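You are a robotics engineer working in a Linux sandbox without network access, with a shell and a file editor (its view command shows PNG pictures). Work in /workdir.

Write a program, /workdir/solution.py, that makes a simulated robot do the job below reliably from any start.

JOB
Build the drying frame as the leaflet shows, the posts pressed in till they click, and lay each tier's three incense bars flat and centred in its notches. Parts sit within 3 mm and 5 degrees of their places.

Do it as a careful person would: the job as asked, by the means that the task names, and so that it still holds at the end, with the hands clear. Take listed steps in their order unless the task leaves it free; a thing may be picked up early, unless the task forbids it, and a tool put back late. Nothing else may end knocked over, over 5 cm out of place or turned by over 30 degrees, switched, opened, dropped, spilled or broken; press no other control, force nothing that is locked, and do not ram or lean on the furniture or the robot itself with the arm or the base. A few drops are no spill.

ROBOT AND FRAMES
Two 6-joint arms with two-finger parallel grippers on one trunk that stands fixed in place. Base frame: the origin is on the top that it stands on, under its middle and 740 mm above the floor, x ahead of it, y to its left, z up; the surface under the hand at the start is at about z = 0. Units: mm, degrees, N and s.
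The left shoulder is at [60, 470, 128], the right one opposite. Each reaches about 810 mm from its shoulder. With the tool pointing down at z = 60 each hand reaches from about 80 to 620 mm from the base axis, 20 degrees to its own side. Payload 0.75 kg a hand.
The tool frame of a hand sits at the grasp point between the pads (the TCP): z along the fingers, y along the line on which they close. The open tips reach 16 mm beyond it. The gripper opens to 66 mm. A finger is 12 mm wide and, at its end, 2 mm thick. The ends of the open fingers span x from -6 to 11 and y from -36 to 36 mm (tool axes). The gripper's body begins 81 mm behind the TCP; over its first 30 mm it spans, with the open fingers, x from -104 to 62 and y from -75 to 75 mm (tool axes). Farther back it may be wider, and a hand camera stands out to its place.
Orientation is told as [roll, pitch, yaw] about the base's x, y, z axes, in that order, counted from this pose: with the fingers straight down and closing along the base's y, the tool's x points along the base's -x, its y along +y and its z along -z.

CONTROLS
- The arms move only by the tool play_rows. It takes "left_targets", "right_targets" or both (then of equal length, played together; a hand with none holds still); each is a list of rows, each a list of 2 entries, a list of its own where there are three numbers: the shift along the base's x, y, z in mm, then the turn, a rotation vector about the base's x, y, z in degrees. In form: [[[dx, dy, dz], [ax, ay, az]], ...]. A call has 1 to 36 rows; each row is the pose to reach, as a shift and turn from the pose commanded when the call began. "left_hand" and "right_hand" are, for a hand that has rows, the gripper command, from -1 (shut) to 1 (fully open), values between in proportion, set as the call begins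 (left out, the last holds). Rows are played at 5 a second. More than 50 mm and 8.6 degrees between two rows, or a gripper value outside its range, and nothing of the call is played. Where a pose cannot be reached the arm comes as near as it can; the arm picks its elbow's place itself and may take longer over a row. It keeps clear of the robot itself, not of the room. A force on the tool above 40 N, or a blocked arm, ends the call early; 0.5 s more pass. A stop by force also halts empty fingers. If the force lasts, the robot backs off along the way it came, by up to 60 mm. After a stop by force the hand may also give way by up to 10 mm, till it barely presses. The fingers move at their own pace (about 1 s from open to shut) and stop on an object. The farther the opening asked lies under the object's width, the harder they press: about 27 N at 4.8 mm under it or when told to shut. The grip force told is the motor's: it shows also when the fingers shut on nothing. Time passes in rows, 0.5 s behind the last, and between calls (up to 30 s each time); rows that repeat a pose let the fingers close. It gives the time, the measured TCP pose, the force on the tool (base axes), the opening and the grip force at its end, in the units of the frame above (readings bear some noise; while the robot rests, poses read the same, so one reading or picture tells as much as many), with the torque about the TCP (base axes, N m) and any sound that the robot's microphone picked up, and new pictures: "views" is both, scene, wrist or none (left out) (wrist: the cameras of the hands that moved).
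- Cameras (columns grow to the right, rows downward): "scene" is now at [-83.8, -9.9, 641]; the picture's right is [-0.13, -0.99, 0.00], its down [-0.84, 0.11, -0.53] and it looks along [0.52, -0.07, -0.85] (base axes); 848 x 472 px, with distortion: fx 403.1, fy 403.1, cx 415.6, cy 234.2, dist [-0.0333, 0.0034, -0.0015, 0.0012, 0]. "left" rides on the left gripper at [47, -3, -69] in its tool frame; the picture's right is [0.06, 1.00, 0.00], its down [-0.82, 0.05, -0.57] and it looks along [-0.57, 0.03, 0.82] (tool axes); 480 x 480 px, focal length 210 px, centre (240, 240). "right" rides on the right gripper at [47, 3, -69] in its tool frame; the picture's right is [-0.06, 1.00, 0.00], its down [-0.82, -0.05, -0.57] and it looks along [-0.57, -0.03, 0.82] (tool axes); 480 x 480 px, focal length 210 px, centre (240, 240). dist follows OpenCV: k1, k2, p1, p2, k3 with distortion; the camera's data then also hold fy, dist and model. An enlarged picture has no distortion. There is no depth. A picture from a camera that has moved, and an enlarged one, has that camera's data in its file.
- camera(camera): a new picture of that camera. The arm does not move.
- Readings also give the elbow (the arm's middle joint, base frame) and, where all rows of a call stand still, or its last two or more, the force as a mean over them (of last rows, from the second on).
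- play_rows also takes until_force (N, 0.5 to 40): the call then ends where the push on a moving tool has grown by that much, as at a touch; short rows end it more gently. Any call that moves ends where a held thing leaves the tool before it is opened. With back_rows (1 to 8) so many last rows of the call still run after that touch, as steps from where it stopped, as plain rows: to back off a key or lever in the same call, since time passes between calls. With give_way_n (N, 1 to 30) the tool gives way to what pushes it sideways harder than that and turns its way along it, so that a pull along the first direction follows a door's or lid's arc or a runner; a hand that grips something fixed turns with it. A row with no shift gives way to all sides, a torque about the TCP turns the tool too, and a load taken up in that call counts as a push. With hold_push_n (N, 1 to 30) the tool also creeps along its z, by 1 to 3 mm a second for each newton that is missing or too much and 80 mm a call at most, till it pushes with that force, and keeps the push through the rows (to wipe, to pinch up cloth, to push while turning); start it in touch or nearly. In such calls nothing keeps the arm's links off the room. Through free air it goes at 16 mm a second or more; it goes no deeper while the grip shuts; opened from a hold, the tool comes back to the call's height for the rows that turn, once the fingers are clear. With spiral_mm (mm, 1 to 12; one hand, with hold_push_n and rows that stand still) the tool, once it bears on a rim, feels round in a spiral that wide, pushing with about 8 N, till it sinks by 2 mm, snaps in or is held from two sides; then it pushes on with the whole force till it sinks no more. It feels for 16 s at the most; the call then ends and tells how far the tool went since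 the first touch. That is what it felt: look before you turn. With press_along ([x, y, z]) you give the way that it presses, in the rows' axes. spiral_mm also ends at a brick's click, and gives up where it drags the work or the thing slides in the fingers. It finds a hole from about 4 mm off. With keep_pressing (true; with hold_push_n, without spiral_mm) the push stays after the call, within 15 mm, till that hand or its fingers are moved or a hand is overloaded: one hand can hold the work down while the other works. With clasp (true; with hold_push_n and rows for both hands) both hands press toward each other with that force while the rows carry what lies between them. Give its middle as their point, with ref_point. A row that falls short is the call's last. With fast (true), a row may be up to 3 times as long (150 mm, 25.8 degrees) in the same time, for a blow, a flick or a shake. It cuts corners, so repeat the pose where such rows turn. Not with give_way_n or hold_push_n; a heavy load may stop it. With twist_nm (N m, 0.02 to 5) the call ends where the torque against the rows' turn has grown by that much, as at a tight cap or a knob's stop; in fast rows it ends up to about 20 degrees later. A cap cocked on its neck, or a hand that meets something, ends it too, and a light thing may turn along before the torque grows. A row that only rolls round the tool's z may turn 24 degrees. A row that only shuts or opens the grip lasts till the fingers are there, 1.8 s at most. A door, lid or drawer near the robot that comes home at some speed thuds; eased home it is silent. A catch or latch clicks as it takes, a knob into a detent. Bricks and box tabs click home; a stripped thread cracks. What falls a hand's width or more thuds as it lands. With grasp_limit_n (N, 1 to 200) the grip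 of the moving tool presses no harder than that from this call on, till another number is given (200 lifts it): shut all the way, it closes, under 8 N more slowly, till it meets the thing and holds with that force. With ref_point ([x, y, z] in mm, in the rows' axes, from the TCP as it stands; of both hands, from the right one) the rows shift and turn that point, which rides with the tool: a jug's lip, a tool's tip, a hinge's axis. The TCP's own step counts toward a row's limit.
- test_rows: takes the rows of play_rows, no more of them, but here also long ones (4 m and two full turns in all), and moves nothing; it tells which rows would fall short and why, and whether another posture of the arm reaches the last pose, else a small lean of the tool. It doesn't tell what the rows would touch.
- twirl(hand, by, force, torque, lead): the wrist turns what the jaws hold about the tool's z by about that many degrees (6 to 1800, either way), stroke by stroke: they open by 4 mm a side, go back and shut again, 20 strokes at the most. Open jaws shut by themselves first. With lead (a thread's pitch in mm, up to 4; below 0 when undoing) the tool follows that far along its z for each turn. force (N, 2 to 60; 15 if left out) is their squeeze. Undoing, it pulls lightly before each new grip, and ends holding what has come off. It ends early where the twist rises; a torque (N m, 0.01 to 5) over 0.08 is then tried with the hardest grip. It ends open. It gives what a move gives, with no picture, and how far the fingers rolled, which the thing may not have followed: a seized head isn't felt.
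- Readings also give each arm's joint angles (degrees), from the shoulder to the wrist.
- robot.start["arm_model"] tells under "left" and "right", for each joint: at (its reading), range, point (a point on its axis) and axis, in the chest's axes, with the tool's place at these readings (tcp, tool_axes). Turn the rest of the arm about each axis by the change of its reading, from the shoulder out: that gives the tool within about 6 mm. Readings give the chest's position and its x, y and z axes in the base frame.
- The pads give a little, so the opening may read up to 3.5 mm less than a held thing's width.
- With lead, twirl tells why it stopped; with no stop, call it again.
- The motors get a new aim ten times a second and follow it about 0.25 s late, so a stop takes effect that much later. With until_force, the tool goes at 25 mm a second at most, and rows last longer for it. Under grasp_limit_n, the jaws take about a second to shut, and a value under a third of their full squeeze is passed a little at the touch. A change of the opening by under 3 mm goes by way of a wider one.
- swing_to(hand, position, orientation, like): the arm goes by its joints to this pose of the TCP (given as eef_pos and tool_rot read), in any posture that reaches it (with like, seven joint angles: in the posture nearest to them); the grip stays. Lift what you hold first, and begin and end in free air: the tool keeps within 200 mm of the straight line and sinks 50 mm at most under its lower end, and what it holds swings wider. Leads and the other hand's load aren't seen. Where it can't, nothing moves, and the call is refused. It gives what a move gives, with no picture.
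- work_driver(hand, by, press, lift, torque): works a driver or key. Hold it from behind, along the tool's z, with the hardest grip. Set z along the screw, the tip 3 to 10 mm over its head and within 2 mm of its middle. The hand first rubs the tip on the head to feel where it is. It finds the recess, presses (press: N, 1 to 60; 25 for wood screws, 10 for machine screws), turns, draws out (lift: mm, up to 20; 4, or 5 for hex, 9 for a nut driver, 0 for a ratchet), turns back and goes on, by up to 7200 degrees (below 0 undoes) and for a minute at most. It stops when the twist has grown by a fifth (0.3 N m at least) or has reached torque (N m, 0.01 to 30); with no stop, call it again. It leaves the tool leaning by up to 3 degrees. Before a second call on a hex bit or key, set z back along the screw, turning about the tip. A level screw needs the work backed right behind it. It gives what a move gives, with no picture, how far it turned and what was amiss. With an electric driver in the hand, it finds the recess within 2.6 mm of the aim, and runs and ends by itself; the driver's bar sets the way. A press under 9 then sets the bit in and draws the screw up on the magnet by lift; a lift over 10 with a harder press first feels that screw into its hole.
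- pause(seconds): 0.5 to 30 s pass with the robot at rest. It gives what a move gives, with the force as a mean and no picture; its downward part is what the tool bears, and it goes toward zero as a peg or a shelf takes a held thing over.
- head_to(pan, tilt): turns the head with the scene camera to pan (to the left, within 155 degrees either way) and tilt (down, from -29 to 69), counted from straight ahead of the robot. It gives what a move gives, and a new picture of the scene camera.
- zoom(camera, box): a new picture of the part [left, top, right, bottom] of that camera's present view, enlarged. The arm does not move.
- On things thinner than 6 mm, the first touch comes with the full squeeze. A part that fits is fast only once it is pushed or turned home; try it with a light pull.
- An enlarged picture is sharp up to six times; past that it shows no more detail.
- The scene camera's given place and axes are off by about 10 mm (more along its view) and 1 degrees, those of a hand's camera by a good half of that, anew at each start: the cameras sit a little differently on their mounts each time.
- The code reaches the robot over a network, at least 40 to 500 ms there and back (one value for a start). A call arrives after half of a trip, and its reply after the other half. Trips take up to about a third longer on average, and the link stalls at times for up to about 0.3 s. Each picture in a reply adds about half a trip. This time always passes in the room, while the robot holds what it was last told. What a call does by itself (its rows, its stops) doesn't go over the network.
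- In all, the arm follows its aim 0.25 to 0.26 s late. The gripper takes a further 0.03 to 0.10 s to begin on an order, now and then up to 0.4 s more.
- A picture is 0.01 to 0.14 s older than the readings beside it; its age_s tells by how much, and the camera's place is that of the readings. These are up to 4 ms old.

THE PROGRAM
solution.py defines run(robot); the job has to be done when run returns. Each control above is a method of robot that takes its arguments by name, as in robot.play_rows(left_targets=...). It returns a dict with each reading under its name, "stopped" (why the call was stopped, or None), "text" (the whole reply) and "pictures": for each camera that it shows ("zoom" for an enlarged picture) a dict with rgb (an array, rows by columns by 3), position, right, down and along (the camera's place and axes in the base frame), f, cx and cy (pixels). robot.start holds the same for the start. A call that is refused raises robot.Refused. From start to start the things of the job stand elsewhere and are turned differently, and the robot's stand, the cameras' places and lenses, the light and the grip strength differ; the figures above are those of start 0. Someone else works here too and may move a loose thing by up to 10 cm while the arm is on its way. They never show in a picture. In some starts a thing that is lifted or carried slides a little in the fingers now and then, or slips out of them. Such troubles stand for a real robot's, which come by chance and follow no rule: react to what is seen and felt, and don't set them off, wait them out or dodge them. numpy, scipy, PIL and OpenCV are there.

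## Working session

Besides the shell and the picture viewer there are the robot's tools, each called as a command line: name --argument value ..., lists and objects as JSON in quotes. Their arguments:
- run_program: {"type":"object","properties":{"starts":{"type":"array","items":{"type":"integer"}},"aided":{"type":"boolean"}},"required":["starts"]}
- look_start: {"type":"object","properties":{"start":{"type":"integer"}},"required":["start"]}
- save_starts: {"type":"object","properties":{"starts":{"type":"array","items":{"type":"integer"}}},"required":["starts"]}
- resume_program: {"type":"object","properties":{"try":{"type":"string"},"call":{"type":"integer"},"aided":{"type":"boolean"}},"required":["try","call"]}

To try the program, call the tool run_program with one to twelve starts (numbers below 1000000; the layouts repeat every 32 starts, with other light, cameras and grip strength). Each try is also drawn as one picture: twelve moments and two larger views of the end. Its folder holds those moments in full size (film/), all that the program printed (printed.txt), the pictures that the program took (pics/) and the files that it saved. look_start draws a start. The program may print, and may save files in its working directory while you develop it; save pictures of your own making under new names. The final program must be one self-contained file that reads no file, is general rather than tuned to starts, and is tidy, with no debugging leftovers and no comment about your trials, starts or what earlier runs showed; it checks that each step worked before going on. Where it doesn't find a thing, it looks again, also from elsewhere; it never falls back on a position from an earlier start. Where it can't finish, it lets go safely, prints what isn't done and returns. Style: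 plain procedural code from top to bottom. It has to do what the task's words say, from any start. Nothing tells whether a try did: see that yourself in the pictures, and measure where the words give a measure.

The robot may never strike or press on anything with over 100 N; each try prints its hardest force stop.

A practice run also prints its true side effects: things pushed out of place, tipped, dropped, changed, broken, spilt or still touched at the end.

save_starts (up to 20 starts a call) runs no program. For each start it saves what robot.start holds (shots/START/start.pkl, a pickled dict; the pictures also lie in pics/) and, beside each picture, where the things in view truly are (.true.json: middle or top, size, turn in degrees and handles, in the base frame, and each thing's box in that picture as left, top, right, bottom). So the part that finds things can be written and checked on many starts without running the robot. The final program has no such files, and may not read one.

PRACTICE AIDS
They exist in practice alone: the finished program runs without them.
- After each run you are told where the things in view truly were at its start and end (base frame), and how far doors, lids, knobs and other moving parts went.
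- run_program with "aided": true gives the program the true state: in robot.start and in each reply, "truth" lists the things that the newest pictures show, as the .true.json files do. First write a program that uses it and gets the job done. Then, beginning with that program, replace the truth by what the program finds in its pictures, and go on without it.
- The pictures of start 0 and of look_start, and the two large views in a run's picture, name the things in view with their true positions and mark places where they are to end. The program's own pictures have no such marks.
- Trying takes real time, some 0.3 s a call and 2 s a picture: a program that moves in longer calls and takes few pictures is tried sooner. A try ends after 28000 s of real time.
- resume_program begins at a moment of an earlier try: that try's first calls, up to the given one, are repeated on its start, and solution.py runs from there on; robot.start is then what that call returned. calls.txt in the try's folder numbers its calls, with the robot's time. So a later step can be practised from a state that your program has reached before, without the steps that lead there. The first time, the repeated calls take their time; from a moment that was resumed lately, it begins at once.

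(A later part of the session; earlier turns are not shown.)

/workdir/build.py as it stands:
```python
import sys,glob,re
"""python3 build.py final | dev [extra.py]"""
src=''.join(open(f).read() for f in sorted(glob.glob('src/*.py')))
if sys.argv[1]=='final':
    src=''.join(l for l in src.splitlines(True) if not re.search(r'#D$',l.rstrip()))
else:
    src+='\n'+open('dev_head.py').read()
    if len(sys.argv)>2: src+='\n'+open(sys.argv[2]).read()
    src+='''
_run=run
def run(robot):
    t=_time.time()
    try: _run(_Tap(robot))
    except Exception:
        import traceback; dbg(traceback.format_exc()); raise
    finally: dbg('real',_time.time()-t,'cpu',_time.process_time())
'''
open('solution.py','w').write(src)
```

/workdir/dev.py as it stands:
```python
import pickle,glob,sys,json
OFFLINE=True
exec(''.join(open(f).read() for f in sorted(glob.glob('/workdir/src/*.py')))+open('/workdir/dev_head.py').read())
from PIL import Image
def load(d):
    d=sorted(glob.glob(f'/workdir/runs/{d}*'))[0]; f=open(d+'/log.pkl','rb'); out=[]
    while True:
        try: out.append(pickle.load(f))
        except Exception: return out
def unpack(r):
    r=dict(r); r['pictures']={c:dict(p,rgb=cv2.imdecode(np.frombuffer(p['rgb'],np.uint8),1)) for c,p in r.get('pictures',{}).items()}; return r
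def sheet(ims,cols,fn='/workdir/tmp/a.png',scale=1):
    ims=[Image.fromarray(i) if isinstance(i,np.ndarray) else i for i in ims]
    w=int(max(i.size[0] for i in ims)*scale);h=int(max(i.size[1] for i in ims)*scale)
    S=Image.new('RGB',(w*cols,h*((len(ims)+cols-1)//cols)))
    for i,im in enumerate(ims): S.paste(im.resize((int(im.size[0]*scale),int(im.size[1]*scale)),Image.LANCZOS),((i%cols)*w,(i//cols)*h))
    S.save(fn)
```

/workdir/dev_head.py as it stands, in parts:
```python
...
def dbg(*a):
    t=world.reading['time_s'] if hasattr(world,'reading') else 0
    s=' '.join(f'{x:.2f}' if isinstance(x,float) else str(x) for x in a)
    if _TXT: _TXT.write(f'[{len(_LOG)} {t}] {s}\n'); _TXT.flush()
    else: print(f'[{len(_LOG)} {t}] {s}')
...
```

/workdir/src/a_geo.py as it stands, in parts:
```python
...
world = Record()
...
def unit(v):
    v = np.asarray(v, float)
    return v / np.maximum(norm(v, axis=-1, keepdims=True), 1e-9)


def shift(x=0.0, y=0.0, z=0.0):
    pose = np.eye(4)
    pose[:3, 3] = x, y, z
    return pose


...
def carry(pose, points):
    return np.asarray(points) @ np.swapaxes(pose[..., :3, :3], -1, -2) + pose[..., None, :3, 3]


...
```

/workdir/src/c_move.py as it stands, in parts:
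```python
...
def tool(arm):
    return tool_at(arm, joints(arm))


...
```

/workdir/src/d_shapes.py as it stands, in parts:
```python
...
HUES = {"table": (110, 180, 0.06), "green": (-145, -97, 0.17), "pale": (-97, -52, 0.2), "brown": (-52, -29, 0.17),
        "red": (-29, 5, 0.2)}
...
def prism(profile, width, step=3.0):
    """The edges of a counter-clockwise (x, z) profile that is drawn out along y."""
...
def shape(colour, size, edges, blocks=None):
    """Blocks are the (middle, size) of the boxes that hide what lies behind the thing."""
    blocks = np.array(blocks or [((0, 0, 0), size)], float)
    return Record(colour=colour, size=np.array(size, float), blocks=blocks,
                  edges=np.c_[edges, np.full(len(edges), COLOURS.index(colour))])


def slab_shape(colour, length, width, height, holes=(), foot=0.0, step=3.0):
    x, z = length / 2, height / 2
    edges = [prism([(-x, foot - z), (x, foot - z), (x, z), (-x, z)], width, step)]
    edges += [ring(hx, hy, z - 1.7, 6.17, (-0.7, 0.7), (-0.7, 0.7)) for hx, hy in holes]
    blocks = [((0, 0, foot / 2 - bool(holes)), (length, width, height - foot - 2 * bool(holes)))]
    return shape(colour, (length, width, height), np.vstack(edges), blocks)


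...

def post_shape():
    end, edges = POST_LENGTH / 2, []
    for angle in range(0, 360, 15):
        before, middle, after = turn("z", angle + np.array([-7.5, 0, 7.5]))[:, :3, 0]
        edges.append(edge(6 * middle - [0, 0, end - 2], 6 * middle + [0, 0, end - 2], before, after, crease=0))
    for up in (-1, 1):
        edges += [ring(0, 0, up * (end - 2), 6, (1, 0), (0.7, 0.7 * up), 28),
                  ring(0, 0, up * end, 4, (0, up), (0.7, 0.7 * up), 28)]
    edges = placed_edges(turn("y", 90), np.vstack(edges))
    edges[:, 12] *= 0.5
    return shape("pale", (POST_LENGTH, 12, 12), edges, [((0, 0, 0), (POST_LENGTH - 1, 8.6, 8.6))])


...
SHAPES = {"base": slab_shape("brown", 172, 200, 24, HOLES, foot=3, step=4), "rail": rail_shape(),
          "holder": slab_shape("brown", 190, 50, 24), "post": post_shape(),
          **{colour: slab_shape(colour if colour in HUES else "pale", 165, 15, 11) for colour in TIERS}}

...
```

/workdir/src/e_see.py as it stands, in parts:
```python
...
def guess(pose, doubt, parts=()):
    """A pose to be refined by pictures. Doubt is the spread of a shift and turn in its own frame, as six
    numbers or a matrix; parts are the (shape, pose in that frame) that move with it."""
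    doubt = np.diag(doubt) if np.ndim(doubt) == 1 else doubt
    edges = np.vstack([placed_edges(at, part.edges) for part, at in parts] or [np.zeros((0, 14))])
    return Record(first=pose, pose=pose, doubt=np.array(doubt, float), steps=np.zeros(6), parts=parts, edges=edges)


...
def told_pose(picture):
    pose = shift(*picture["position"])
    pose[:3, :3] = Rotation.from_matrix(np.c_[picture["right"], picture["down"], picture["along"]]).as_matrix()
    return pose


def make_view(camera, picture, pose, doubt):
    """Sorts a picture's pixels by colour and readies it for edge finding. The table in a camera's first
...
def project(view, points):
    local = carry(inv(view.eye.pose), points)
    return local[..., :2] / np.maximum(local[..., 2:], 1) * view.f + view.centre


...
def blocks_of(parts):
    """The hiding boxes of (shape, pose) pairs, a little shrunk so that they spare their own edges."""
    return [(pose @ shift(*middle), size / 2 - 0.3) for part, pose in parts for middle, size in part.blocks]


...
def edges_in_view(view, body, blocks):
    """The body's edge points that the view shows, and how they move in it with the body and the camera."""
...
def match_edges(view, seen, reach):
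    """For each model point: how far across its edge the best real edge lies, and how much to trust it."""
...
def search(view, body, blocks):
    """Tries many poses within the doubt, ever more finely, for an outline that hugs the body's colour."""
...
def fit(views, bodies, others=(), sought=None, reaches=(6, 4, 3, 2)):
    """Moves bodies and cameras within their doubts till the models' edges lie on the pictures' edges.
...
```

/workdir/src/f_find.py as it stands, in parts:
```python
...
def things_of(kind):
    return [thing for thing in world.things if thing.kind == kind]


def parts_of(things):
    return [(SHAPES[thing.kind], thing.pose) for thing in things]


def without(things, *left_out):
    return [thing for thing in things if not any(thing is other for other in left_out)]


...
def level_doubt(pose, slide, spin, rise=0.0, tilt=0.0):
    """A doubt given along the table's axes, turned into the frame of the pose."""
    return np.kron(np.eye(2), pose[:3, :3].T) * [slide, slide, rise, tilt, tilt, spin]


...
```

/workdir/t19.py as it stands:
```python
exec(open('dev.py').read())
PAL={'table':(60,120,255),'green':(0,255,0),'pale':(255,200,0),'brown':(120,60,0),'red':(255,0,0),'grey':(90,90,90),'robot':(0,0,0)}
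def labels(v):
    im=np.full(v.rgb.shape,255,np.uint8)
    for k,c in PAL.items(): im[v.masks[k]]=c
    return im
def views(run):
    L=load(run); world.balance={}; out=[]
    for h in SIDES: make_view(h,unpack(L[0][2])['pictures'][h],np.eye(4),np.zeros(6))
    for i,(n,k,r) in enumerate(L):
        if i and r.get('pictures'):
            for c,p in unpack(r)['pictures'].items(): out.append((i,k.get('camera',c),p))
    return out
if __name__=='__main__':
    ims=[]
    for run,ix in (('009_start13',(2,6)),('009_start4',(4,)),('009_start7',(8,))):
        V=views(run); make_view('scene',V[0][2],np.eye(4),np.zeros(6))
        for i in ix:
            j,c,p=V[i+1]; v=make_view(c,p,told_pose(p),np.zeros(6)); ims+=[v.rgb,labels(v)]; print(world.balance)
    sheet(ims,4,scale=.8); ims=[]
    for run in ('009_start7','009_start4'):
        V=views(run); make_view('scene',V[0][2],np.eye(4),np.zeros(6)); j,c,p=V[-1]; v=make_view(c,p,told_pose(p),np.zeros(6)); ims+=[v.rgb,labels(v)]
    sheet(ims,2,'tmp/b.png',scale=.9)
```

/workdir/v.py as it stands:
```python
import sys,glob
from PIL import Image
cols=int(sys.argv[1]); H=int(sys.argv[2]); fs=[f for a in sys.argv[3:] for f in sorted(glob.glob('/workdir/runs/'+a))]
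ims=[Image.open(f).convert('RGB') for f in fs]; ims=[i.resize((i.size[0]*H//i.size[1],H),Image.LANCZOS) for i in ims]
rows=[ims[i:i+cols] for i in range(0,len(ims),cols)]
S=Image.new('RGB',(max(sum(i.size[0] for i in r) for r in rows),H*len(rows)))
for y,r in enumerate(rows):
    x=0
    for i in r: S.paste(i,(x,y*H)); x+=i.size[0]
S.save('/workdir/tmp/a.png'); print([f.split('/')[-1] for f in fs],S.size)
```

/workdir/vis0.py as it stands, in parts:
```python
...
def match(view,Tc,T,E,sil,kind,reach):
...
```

```bash
cd /workdir; sed -i 's/dbg(traceback.format_exc()); raise/dbg(traceback.format_exc()); print(traceback.format_exc().splitlines()[-1])/' build.py; grep -E 'place holder|seat ' runs/014_start4/dbg.txt; sed -n '/plan/,$p' runs/014_start13/dbg.txt | grep -E 'plan|aim|placed|press|entered|seated' | tr -s ' ' | sed -E 's/^\[([0-9]+) [0-9.]+\]/\1/; s/([0-9]\.[0-9])[0-9]/\1/g' | cut -c1-150 | tail -62
```

```text
[4 8.6] place holder [345.33 313.86   6.17] 13.47 [0.56] 0.31 1.00
[52 150.9] place holder [385.78 316.19   8.37] 9.25 [0.49] 0.14 1.00
183 placed rail [ 0.1 0.4 0.5 -0.2 -0.0 0.0] [0.9] [144.] frame [0.1 0.1 0. 0. 0. 0.0] [0.9]
183 plan rail right 1.6 [ 472.9 -392.0 14. ] [24.8 0. 16.3] [-0.3 0. -0.9] 46.0 True [ 0. 60. 26.]
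196 aim frame [ 0.4 -0.6 0.5 0.0 -0.0 0.0] [0.8 0.8] [471. 349.] held [-0.0 0.0 -0.2 -0.0 -0.2 -0.1 ] [0. 0.8] [ 0. 131.]
200 aim frame [ 0.5 -0.6 0.7 0.0 -0.1 0.0] [0.8 0.8] [457. 318.] held [-0.0 0.0 0. -0.0 0.0 -0.0] [0. 0.8] [ 0. 131.]
201 entered [-0.5 -0.1 0.2] [0.3, 0.1, -0.6]
202 seated [-0.1 0.9 3.6] [-1.4, -0.5, 2.8] False
208 placed rail [ 0.0 0.6 0.6 -0.0 -0.1 0.0] [0.9] [150.] frame [0.0 0.0 0. 0. 0. 0.0] [0.9]
208 plan green left 1.9 [183.2 153.9 5.5 ] [25.0 0. 12.3] [-0.5 0. -0.8] 39.0 True [ 0. 0. 32.5]
224 aim frame [ 0.0 0.8 0.5 -0.2 0.1 -0.1] [0.8 0.8] [515. 298.] held [-2.8 0.0 0.2 0.0 1.0 -0.0] [0. 0.8] [103. 108.]
228 aim frame [ 0.0 0.7 0.3 -0.2 0.1 -0.1] [0.8 0.9 ] [511. 290.] held [-0.2 -0.0 -0.2 0.0 0.3 0.0] [0. 0.8] [ 98. 108.]
229 entered [ 0.1 0.7 -1.8] [-0.5, 1.1, 0.2]
230 seated [-0.7 0.3 -0.1] [-3.0, 2.7, -0.3] False
235 placed green [-1.2 -4.7 -0. 0.0 0.0 -0.8 ] [0.5] [109.] frame [ 0. 0.0 0. 0. 0. -0.0] [0.9]
235 plan green left 6.9 [434.4 82.3 5.5 ] [25.0 0. 15.3] [ 0.5 0. -0.8] 39.0 True [-34. 0. 32.5]
249 aim frame [-0.2 -0.1 0.8 0.1 -0.2 0.0] [0.8 0.7] [542. 187.] held [-2.4 -0.0 1.5 -0.0 0.8 -0.0] [0.1 0.7] [95. 77.]
254 aim frame [ 0. -0.0 1.0 0.1 -0.2 0.0] [0.9 0.7] [562. 172.] held [ 0. -0. -0.3 0. 0.2 0.0] [0.2 0.7] [92. 77.]
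255 entered [ 0.3 -0.3 -0.3] [3.3, -4.5, 0.6]
256 seated [-0.3 0.7 0.1] [-1.7, 2.9, -1.3] False
261 placed green [-2.3 1.2 -0.0 -0.0 -0. 0.2] [0.5] [105.] frame [-0.0 -0.0 0. 0. 0. 0.0] [0.9]
261 plan green left 12.5 [425.9 366.5 5.5 ] [ 2.4 0. 12.9] [-0.2 0. -0.9] 39.0 False [185. 50. 5.5]
276 plan green right 2.1 [185. 50. 5.5] [ 7.5 0. 12.5] [ 0. 0. -1.] 39.0 True [34. 0. 32.5]
291 aim frame [-0.9 -1.2 1.1 0.4 -0.0 -0.2] [0.8 0.7 ] [537. 185.] held [-0.0 0.1 -0.2 -0.0 2.6 0.0] [0.1 0.8] [118. 88.]
294 aim frame [-0.7 -1.7 1.1 0.2 -0.0 -0.0] [0.8 0.6] [560. 145.] held [-0.2 -0.0 -0.2 -0.1 -0.4 -0.0] [0.1 0.8] [120. 88.]
295 entered [-0.4 -0.3 -0.3] [1.9, 1.8, -0.8]
296 seated [-0.4 -1.4 -1.4] [1.1, 0.5, -0.3] False
301 placed green [-2.3 -1.4 -0.0 -0. 0. 0.1] [0.5] [112.] frame [ 0.0 -0.0 0. 0. 0. -0.0] [0.9]
301 plan rail right 0.4 [ 442.5 -221.1 14. ] [-10.5 0. 9.4] [-0.2 0. -0.9] 46.0 True [ 0. -60. 54.]
315 aim frame [-1.7 -1.1 0.7 0.1 -0.0 0.0] [0.9 0.8] [545. 223.] held [ 0.0 -0.0 -0.0 -0.0 0.0 0.0] [0.8 0.8] [ 79. 138.]
319 aim frame [-1.6 -0.8 1.3 0.2 -0.0 -0.0] [0.9 0.9] [530. 226.] held [ 0.0 0.0 -0. -0.0 -0.0 0.0] [0.8 0.8] [ 80. 137.]
320 entered [ 0.1 0.3 -0.3] [1.4, 0.1, -0.4]
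321 seated [0.3 0.5 1.0] [0.8, 0.4, 3.5] False
326 placed rail [ 0.3 0.5 0.5 -0.1 -0.0 0.0] [0.8] [149.] frame [-0. 0.0 0. 0. 0. -0.0] [0.9]
326 plan rail left 1.1 [357.3 149.1 14. ] [26.0 0. 8.8] [-0.5 0. -0.8] 46.0 True [ 0. 60. 54.]
338 aim frame [ 0.3 -0.1 -0.0 -0.2 0.0 -0.0] [0.9 0.8] [507. 268.] held [-0.0 -0.0 -0.0 0.1 -0.0 0.0] [0. 0.9] [ 1. 123.]
342 aim frame [ 0.3 -0.5 0.1 -0.3 0.0 -0.1] [0.8 0.8] [481. 251.] held [ 0. 0.0 0.0 -0.0 -0.0 -0.0] [0. 0.9] [ 0. 122.]
343 entered [-0.2 -0.1 0.6] [-1.1, -0.2, 0.4]
344 seated [-0.1 -0.3 1.8] [0.1, -3.5, 3.7] False
349 placed rail [-0.1 -0.6 1.0 0.0 -0.1 -0.0] [0.8] [150.] frame [ 0.0 0.0 0. 0. 0. -0.0] [0.8]
349 plan red right 0.6 [198.9 -76.5 5.5 ] [ 2.4 0. 12.9] [-0.2 0. -0.9] 39.0 True [ 0. 0. 60.5]
362 aim frame [-0.2 -1.2 0.9 0.4 -0.1 -0.0] [0.7 0.7] [556. 364.] held [ 0.7 0.0 -1.7 0.0 1.1 -0.0] [0.2 0.8] [110. 104.]
369 aim frame [-0.4 -1.6 0.6 0.3 -0.0 -0.1] [0.7 0.7] [576. 349.] held [-0.3 -0.0 -0.0 0.1 0.1 0.0] [0.1 0.8] [109. 103.]
372 entered [ 0.7 0.1 -0.2] [1.5, 1.8, -0.8]
373 seated [0.4 0.5 0.3] [2.4, 1.9, 0.6] False
378 placed red [-1.2 4.1 -0.0 0.0 0. -0.1 ] [0.5] [112.] frame [-0.0 -0.0 0. 0. 0. -0.0] [0.8]
378 plan red right 1.9 [ 128.6 -139.7 5.5] [ 7.5 0. 12.5] [ 0. 0. -1.] 39.0 True [-34. 0. 60.5]
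395 aim frame [ 0.2 0.4 1.1 -0.0 0.1 0.0] [0.7 0.7 ] [594. 283.] held [ 0.1 -0.1 -1.8 -0.0 1.1 0.0] [0.3 0.8] [108. 89.]
398 aim frame [0.1 0.7 1.0 0.0 0.1 0.0] [0.7 0.6] [589. 237.] held [ 2.1 0.1 0.5 -0.2 -1.9 -0.1] [0.1 0.8] [107. 88.]
402 aim frame [0.3 0.6 1.1 0.0 0.2 0.0] [0.7 0.6] [589. 246.] held [ 0. 0.0 0.1 -0.1 -0.2 -0.0] [0.1 0.8] [108. 87.]
403 entered [ 0.7 -0.4 1.7] [0.3, 0.7, 0.9]
404 seated [-0.3 0.0 0.7] [-0.8, -0.7, -0.6] False
409 placed red [-1.1 0.3 -0.0 0.0 0.0 -0.0] [0.7] [106.] frame [-0.0 -0.0 0. 0. 0. 0.0] [0.8]
409 plan red right 4.9 [308.2 -18.9 5.5 ] [-6.9 0. 12.3] [-0.5 0. -0.8] 39.0 True [34. 0. 60.5]
423 aim frame [ 0.5 -1.7 -0.0 0.2 -0.1 0.1] [0.8 0.7] [600. 299.] held [ 1.5 0.1 -2.4 0.5 1.6 0.4] [0.3 0.7 ] [101. 115.]
426 aim frame [ 0.3 -1.9 0.1 0.1 -0.1 0.1 ] [0.8 0.7] [584. 288.] held [ 0.2 -0.0 -0.0 0.5 -0.0 0.1] [0.3 0.7] [ 96. 114.]
427 entered [-0.5 -1.1 -1.3] [-0.6, -1.4, -1.8]
428 seated [-0.5 -0.6 0.4] [-0.5, -0.2, -1.3] False
433 placed red [-1.5 -0.5 -0.0 0. 0.0 0.1] [0.5] [113.] frame [ 0.0 -0.0 0. 0. 0. -0. ] [0.8]
433 plan rail left 1.9 [570.1 277.9 14. ] [26.0 0. 15.8] [-0.5 0. -0.8] 46.0 True [ 0. 60. 82.]
447 aim frame [ 0.2 -0.4 0.0 -0.0 -0.1 -0.0] [0.9 0.7] [431. 221.] held [ 0.0 -0.0 -0.0 -0.0 -0.1 -0.1] [0. 0.9] [ 23. 131.]
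452 aim frame [ 0.1 -0.3 -0.1 -0.1 -0.0 -0.0] [0.8 0.7] [422. 214.] held [-0.0 0.0 0.1 0.0 0.1 -0.0] [0. 0.8] [ 6. 131.]
453 entered [ 0.1 -0.5 6.0] [0.3, -1.7, 3.3]
 place(plan.arm, plan.goal)
```

```bash
cd /workdir && tail -32 runs/014_start13/dbg.txt | grep -E 'settle|aim|entered' | tr -s ' '; echo;  tail -42 runs/014_start17/dbg.txt | grep -E 'plan|settle|aim|entered' | tr -s ' '; grep -h -E 'press|SOUND|placed post|entered|seated' runs/014_start17/dbg.txt | head -34 | tr -s ' '; python3 v.py 2 470 '014_start13/v0452_aim*' '014_start13/v0228_aim*'
```

```text
[436 1040.5] settle [-0.63 0.29 25.97 0.01 -0.25 -0.79]
[437 1043.1] settle [-2.11 0.15 -0.47 -0.12 0.04 -0.45]
[438 1044.8] settle [-0.23 0.13 -0.77 -0.14 -0.03 -0.07]
[447 1068.4] aim frame [ 0.25 -0.46 0.07 -0.05 -0.14 -0.05] [0.9 0.76] [431. 221.] held [ 0.03 -0.01 -0.04 -0.01 -0.17 -0.11] [0. 0.91] [ 23. 131.]
[447 1068.4] settle [-0.66 0.79 6.46 0.07 0.32 0.62]
[448 1072.2] settle [ 1.01 -1.09 -0.16 -0.3 -0.15 0.25]
[449 1073.8] settle [-0.15 0.62 0.65 -0.09 0.08 0.38]
[450 1075.2] settle [ 0.23 -0.34 -1.39 0.04 -0.15 0.02]
[452 1076.1] aim frame [ 0.17 -0.38 -0.13 -0.15 -0.06 -0.07] [0.89 0.79] [422. 214.] held [-0.09 0.01 0.16 0.02 0.17 -0.01] [0. 0.89] [ 6. 131.]
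[452 1076.1] settle [ 0.04 -0.63 -1.33 0.16 -0.39 0.06]
[453 1080.6] entered [ 0.18 -0.59 6.05] [0.3, -1.7, 3.3]

[431 1050.5] aim frame [-0.55 0.3 0.32 -0.16 -0.02 0.07] [0.91 0.64] [532. 234.] held [ 0.15 0.01 -0.18 -0.13 0.07 -0.05] [0.84 0.92] [102. 133.]
[431 1050.5] settle [ 1.96 -0.18 15.16 -0.3 -0.64 0.3 ]
[432 1054.9] settle [-0.98 -0.48 -2.23 0.07 0.05 -0.15]
[433 1056.6] settle [-0.7 0.64 -1.53 0.23 0.16 -0.08]
[434 1058.3] settle [ 0.89 -1.08 1.85 -0.37 -0.24 0.09]
[435 1060.2] settle [-2.06 1.54 -2.38 0.57 0.41 -0.1 ]
[438 1063.2] aim frame [-0.45 0.43 0.28 -0.27 0.14 0.14] [0.86 0.69] [507. 203.] held [ 0.02 0. -0.06 0.08 0.04 -0.06] [0.87 0.94] [106. 134.]
[438 1063.2] settle [-0.85 0.2 -1.24 0.38 0.08 -0.05]
[439 1067.8] entered [-0.28 -0.43 -1.04] [-0.4, -1.4, 0.0]
[445 1079.9] plan rail right 1.51 [ 376.55 -134.82 14. ] [-10.51 0. 16.49] [-0.26 0. -0.97] 46.00 True [ 0. -60. 82.]
[449 1090.5] settle [ 3.08 0.57 26.73 -0.06 0.3 -0.01]
[450 1093.5] settle [-0.51 0.25 -0.43 -0.17 0.09 0.01]
[460 1115.4] aim frame [-2.28 -1.45 -0.12 -0.07 -0.45 -0. ] [0.89 0.77] [608. 258.] held [ 0.04 -0.06 -0.23 -0.04 0.12 0.04] [0.7 0.93] [ 70. 136.]
[460 1115.4] settle [ 2.35 0.47 8.31 -0.15 0.3 -0.13]
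[461 1120.0] settle [ 0.31 0.6 -0.68 0.19 -0.11 0.1 ]
[463 1120.9] aim frame [-2.21 -1.26 0.06 -0.14 -0.43 0.05] [0.87 0.78] [584. 244.] held [-0.01 0. 0.02 -0.05 -0. -0.02] [0.77 0.92] [ 69. 136.]
[463 1120.9] settle [ 0.18 0.28 -0.84 0.2 -0.16 0.06]
[464 1125.6] entered [1.33 1. 6.21] [-1.1, -1.4, 4.6]
 place(plan.arm, plan.goal)
[67 199.9] entered [-1.04 0.34 1.28] [-0.5, 1.8, -1.6]
[68 202.0] seated [-0.28 0.05 2.3 ] [-0.6, 0.9, 1.3] False
[69 202.0] SOUND snap
[69 204.0] press 3 [-0.68 0.31 0.12 0.1 0.24 0. ] [-1.2, 2.6, 5.1] True
[75 216.9] placed post [ 0.22 -0.07 -0.03 -0.06 0.01 -0.02] [0.92] [77.] frame [-0.03 -0.07 0. 0. 0. 0.02] [0.98]
[94 261.3] entered [-0.44 -0.18 0.21] [0.3, -1.2, 0.1]
[95 263.4] seated [-0.15 -0.17 2.1 ] [-1.7, 1.0, -1.0] False
[96 263.4] SOUND snap
[96 265.4] press 3 [-0.64 0.2 -0.09 0.15 0.19 -0. ] [-1.7, 2.7, 4.2] True
[102 277.7] placed post [ 0.27 -0.31 -0.42 -0.15 -0.07 0.11] [0.85] [78.] frame [-0.28 0.22 0. 0. 0. -0.11] [0.96]
[119 319.6] entered [ 0.3 -0.14 -1.48] [3.1, -1.9, 1.1]
[120 321.5] seated [ 0.53 -1.15 2.04] [1.9, -2.2, 4.8] False
[121 321.5] SOUND snap
[121 323.5] press 3 [-0.7 0.09 0.06 -0.08 0.15 0.12] [-1.2, 0.9, 3.8] True
[127 335.2] placed post [ 0.84 0.19 -0.55 0.04 -0.11 -0.4 ] [0.92] [77.] frame [-0.6 0.42 0. 0. 0. 0.4 ] [0.94]
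[146 377.0] entered [ 1.09 -0. 0.87] [1.2, -1.0, -0.1]
[147 379.1] seated [ 1.04 -0.12 1.96] [1.9, -1.7, 1.9] False
[148 379.1] SOUND snap
[148 381.1] press 3 [ 0.65 0.32 -1.32 0.08 0.14 -0.1 ] [-1.2, 1.5, 3.7] True
[154 392.6] placed post [ 0.17 -0. -0.27 0.05 -0.11 0.01] [0.86] [79.] frame [-0.16 0.2 0. 0. 0. -0.01] [0.94]
[171 433.1] entered [0.16 0.97 5.61] [-1.5, -1.1, 2.9]
[172 436.8] seated [0.74 0.02 2.5 ] [-0.6, -1.3, 0.0] False
[198 496.8] entered [0.28 0.14 0.84] [0.6, -0.3, 0.7]
[199 500.5] seated [-0.22 0.22 1.05] [0.2, -1.1, 1.9] False
[224 569.6] entered [-0.25 -0.33 1.52] [0.3, -0.6, 0.2]
[225 571.7] seated [-0.01 -0.65 1.05] [0.4, 0.4, -0.3] False
[252 631.1] entered [ 0.15 -0.02 -0.43] [0.2, -0.1, 0.1]
[253 633.2] seated [ 0.41 -0.16 -0.11] [0.7, -1.4, -0.6] False
[283 700.0] entered [-0.89 0.19 1.27] [-2.7, 3.3, -1.5]
[284 702.3] seated [-0.83 0.54 -1.43] [0.0, -0.8, -0.5] False
[305 751.2] entered [-0.27 0.09 1.23] [0.1, -0.1, 0.1]
[306 754.3] seated [0.25 0.41 1.25] [0.8, 1.2, 2.1] False
[329 812.6] entered [-0.23 0.24 0.33] [-1.2, 0.3, -0.3]
[330 815.7] seated [ 0.58 -0.16 1.31] [2.9, -1.8, 5.5] False
['v0452_aim0.jpg', 'v0452_aim1.jpg', 'v0228_aim0.jpg', 'v0228_aim1.jpg'] (1309, 940)
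```

View /workdir/tmp/a.png

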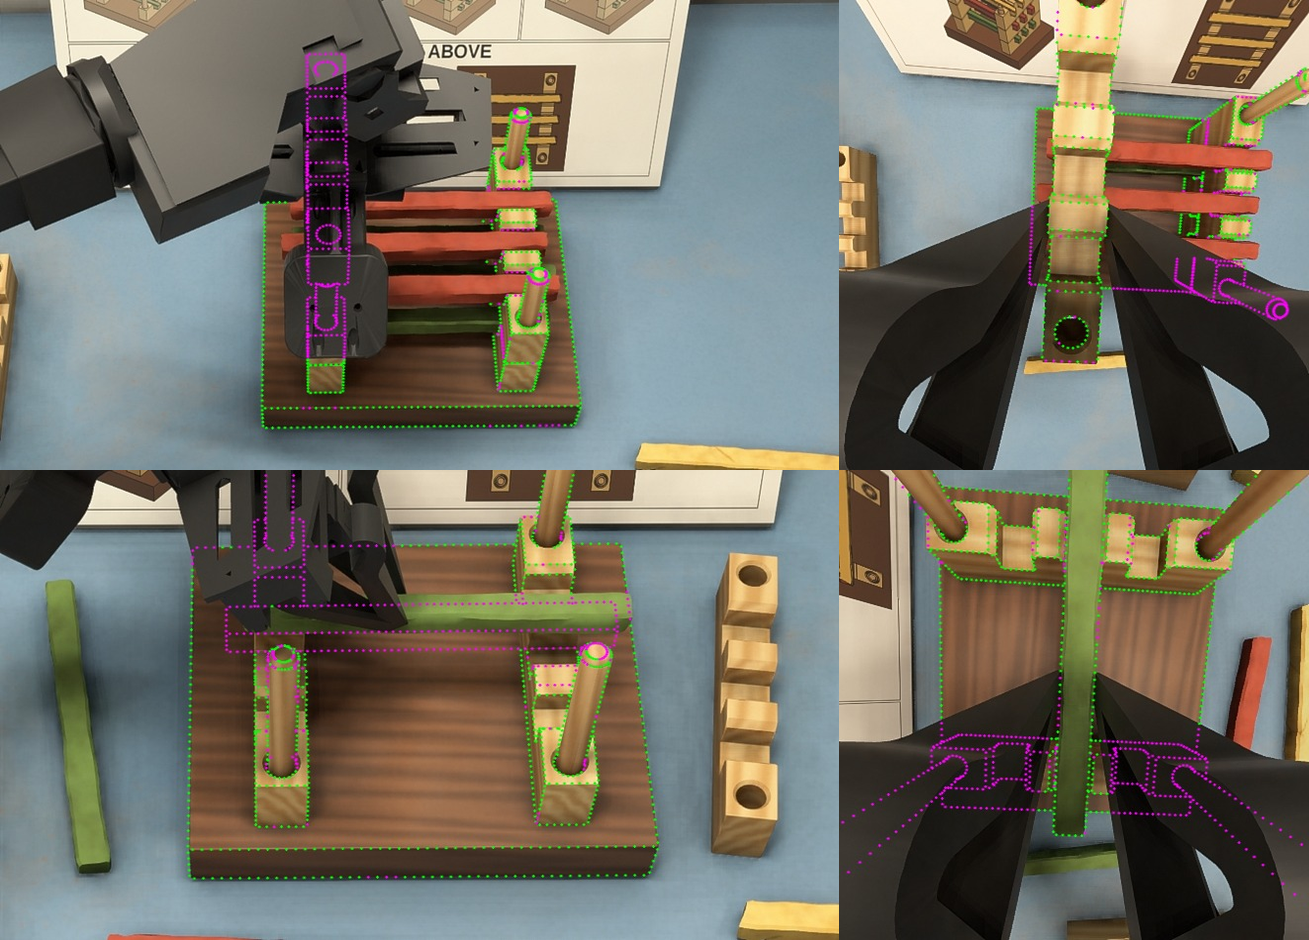

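```bash
cd /workdir && grep -h shut runs/014_start1[37]/dbg.txt | awk '{printf "%s/%s ",$4,$5}'; echo; cat > rp.py <<'E'
exec(open('/workdir/dev.py').read())
import os,re
class Fake:
    Refused=Exception
    def __init__(s,L,i): s.L=L; s.i=i
    def __getattr__(s,n):
        def call(**k):
            s.i+=1; assert s.L[s.i][0]==n,(s.L[s.i][0],n,s.i); return unpack(s.L[s.i][2])
        return call
_cache={}
def at(run,call):
    """world as of the last checkpoint before this call; robot replays from call+1"""
    d=sorted(glob.glob(f'/workdir/runs/{run}*'))[0]
    if run not in _cache: _cache[run]=load(run)
    L=_cache[run]; w=[f for f in sorted(glob.glob(d+'/w*.pkl')) if int(f[-8:-4])<=call][-1]
    world.__dict__.update(pickle.load(open(w,'rb'))); world.robot=Fake(L,call)
    world.reading=[r for n,k,r in L[:call+1] if 'left_eef_pos' in r][-1]
    return L
def lines(run,pat):
    d=sorted(glob.glob(f'/workdir/runs/{run}*'))[0]
    return [(int(l[1:].split()[0]),l.split('] ',1)[1].strip()) for l in open(d+'/dbg.txt') if l[0]=='[' and re.search(pat,l)]
def view_at(run,call):
    L=at(run,call); n,k,r=L[call]; r=unpack(r); c,p=list(r['pictures'].items())[0]
    if c=='zoom': return make_view('scene',p,told_pose(p)@world.scene_error,np.zeros(6)),None
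    arm=[a for a in world.arms if a.name==c][0]
    return make_view(c,p,tool(arm)@arm.mount,np.zeros(6)),arm
E
cat > t29.py <<'E'
exec(open('rp.py').read())
def dims(view,kind,pose,others,rise):
    best=[]
    for W in (11,12,13,14,15):
      for H in (8,9.5,11):
        SHAPES[kind]=slab_shape(SHAPES[kind].colour,163,W,H); P=shift(z=rise+H/2-pose[2,3])@pose
        b=guess(P,level_doubt(P,3,1.5),[(SHAPES[kind],np.eye(4))]); fit([view],[b],others)
        seen=edges_in_view(view,b,blocks_of(others)); m,t=match_edges(view,seen,3)
        best.append(((t*np.exp(-m**2/2)).mean(),W,H,b))
    s,W,H,b=max(best,key=lambda x:x[0])
    seen=edges_in_view(view,b,blocks_of(others)); m,t=match_edges(view,seen,8)
    ax=unit(np.diff(project(view,carry(b.pose,[[-10,0,0],[10,0,0]])),axis=0))[0]; k=norm(np.diff(project(view,carry(b.pose,[[-10,0,0],[10,0,0]])),axis=0))/20
    e=[np.median(m[w])/k if w.any() else np.nan for w in (seen.rim&(t>.1)&(seen.across@ax*s_>0.7) for s_ in (-1,1))]
    return f'{kind} W{W} H{H} s{s:.2f} m{b.match[0]:.2f} ends {np.round(e,1)} L {163+sum(e):.1f}',b
for run in ('014_start13','014_start17'):
    for c,l in lines(run,'look (green|red)'):
        v,arm=view_at(run,c); kind=l.split()[1]; th=min(things_of(kind),key=lambda t:norm(t.pose[:2,3]-tool(arm)[:2,3]))
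        print('hand',dims(v,kind,th.pose,parts_of(without(world.things,th)),0)[0])
    for c,l in lines(run,'placed (green|red)'):
        v,arm=view_at(run,c); kind=l.split()[1]
        for th in [t for t in things_of(kind) if t.slot is not None][-3:] if len([t for t in things_of(kind) if t.slot is not None])==3 else []:
            r,b=dims(v,kind,th.pose,parts_of(without(world.things,th)),th.pose[2,3]-5.5); print('scene',r,(inv(world.base.pose)@b.pose)[:2,3])
E
python3 t29.py
```

```text
10.40/33.80 10.40/32.80 10.50/32.80 10.50/33.50 21.10/33.30 21.10/32.60 13.80/9.90 13.70/9.80 14.00/9.80 13.90/9.60 20.90/32.60 21.30/32.70 13.80/10.10 13.90/9.60 14.10/10.00 20.70/33.40 10.70/23.60 10.70/23.10 10.70/23.20 10.50/22.80 21.50/22.90 21.30/22.70 13.70/11.50 13.90/10.80 13.80/11.20 21.50/24.00 21.10/23.10 13.60/11.00 13.70/11.40 13.60/11.20 21.40/23.30 20.90/22.70 
hand green W14 H8 s0.80 m0.96 ends [-0.   3.7] L 166.7
hand green W13 H11 s0.79 m0.99 ends [nan 0.1] L nan
hand green W14 H8 s0.81 m0.95 ends [0.1 nan] L nan
hand green W14 H11 s0.79 m0.90 ends [3.1 nan] L nan
hand red W15 H8 s0.80 m0.92 ends [-0.1  4.5] L 167.5
hand red W15 H8 s0.83 m0.93 ends [nan -0.] L nan
hand red W15 H8 s0.86 m0.96 ends [nan 0.7] L nan
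hand red W15 H8 s0.82 m0.93 ends [0.  5.6] L 168.6
scene green W14 H8 s0.61 m0.89 ends [0.6 1. ] L 164.5 [-33.39   1.56]
scene green W14 H8 s0.63 m0.88 ends [ 1.9 -0.1] L 164.9 [ 1.56 -4.53]
scene green W14 H8 s0.60 m0.92 ends [0.3 1.1] L 164.4 [35.01 -0.96]
scene red W15 H8 s0.64 m0.91 ends [0.3 0.9] L 164.2 [1.67 5.  ]
scene red W15 H8 s0.65 m0.91 ends [ 0.9 -0. ] L 163.9 [-32.62   1.14]
scene red W14 H8 s0.63 m0.90 ends [-0.1  2. ] L 164.9 [35.47  0.31]
hand green W14 H9.5 s0.81 m0.97 ends [0.  0.8] L 163.8
hand green W14 H8 s0.80 m0.93 ends [0.4 nan] L nan
hand green W14 H9.5 s0.82 m0.94 ends [0.8 0. ] L 163.8
hand red W14 H9.5 s0.82 m0.94 ends [-0.1  0. ] L 163.0
hand red W14 H11 s0.82 m0.94 ends [nan -0.] L nan
hand red W14 H11 s0.84 m0.95 ends [0.1 nan] L nan
scene green W14 H8 s0.65 m0.94 ends [0.8 0.5] L 164.3 [ 1.74 -0.47]
scene green W14 H8 s0.64 m0.93 ends [1.7 0. ] L 164.7 [35.34  0.01]
scene green W14 H8 s0.58 m0.87 ends [0.7 0.9] L 164.5 [-32.34  -0.18]
scene red W15 H8 s0.63 m0.91 ends [0.5 0.3] L 163.8 [35.01  0.57]
scene red W14 H9.5 s0.63 m0.90 ends [0.3 0.3] L 163.6 [-32.9    0.15]
scene red W15 H8 s0.62 m0.88 ends [0.3 0.5] L 163.8 [2.15 0.12]
```

save_starts --starts '[32,33,34,35,36,37,38,39,40,41,42,43,44,45,46,47,48,49,50,51]'

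```text
shots/32: start.pkl, pics/000_scene.true.json, pics/000_right.true.json, pics/000_left.true.json
shots/33: start.pkl, pics/000_scene.true.json, pics/000_right.true.json, pics/000_left.true.json
shots/34: start.pkl, pics/000_scene.true.json, pics/000_right.true.json, pics/000_left.true.json
shots/35: start.pkl, pics/000_scene.true.json, pics/000_right.true.json, pics/000_left.true.json
shots/36: start.pkl, pics/000_scene.true.json, pics/000_right.true.json, pics/000_left.true.json
shots/37: start.pkl, pics/000_scene.true.json, pics/000_right.true.json, pics/000_left.true.json
shots/38: start.pkl, pics/000_scene.true.json, pics/000_right.true.json, pics/000_left.true.json
shots/39: start.pkl, pics/000_scene.true.json, pics/000_right.true.json, pics/000_left.true.json
shots/40: start.pkl, pics/000_scene.true.json, pics/000_right.true.json, pics/000_left.true.json
shots/41: start.pkl, pics/000_scene.true.json, pics/000_right.true.json, pics/000_left.true.json
shots/42: start.pkl, pics/000_scene.true.json, pics/000_right.true.json, pics/000_left.true.json
shots/43: start.pkl, pics/000_scene.true.json, pics/000_right.true.json, pics/000_left.true.json
shots/44: start.pkl, pics/000_scene.true.json, pics/000_right.true.json, pics/000_left.true.json
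shots/45: start.pkl, pics/000_scene.true.json, pics/000_right.true.json, pics/000_left.true.json
shots/46: start.pkl, pics/000_scene.true.json, pics/000_right.true.json, pics/000_left.true.json
shots/47: start.pkl, pics/000_scene.true.json, pics/000_right.true.json, pics/000_left.true.json
shots/48: start.pkl, pics/000_scene.true.json, pics/000_right.true.json, pics/000_left.true.json
shots/49: start.pkl, pics/000_scene.true.json, pics/000_right.true.json, pics/000_left.true.json
shots/50: start.pkl, pics/000_scene.true.json, pics/000_right.true.json, pics/000_left.true.json
shots/51: start.pkl, pics/000_scene.true.json, pics/000_right.true.json, pics/000_left.true.json
```

```bash
cd /workdir && python3 - <<'E'
p='src/d_shapes.py'; s=open(p).read()
s=s.replace('''def post_shape():''','''def bar_shape(colour):
    """A bar's edges are rounded, so that it looks a little smaller than it is."""
    edges = prism([(-82, -4.5), (82, -4.5), (82, 4.5), (-82, 4.5)], 14)
    return shape(colour if colour in HUES else "pale", (165, 15, 11), edges, [((0, 0, 0), (164, 14, 9))])


def post_shape():''').replace("slab_shape(colour if colour in HUES else \"pale\", 165, 15, 11) for","bar_shape(colour) for")
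open(p,'w').write(s)
E
cat > t30.py <<'E'
exec(open('rp.py').read()); exec(open('t19.py').read().split('\n',1)[1].split('def views')[0])
v,_=view_at('014_start4',52); v2,_=view_at('014_start13',52) if 0 else (None,None)
ims=[cv2.resize(x[80:260,150:400],None,fx=3,fy=3,interpolation=cv2.INTER_NEAREST) for x in (v.rgb,labels(v))]
print(world.balance); sheet(ims,2)
E
python3 t30.py
```

```text
{'left': (np.float32(0.0064617544), np.float32(-0.0033929944), np.float32(136.59459)), 'right': (np.float32(-0.029007167), np.float32(0.106630705), np.float32(124.815796)), 'scene': (np.float32(-0.036204442), np.float32(0.0071494654), np.float32(115.73289))}
```

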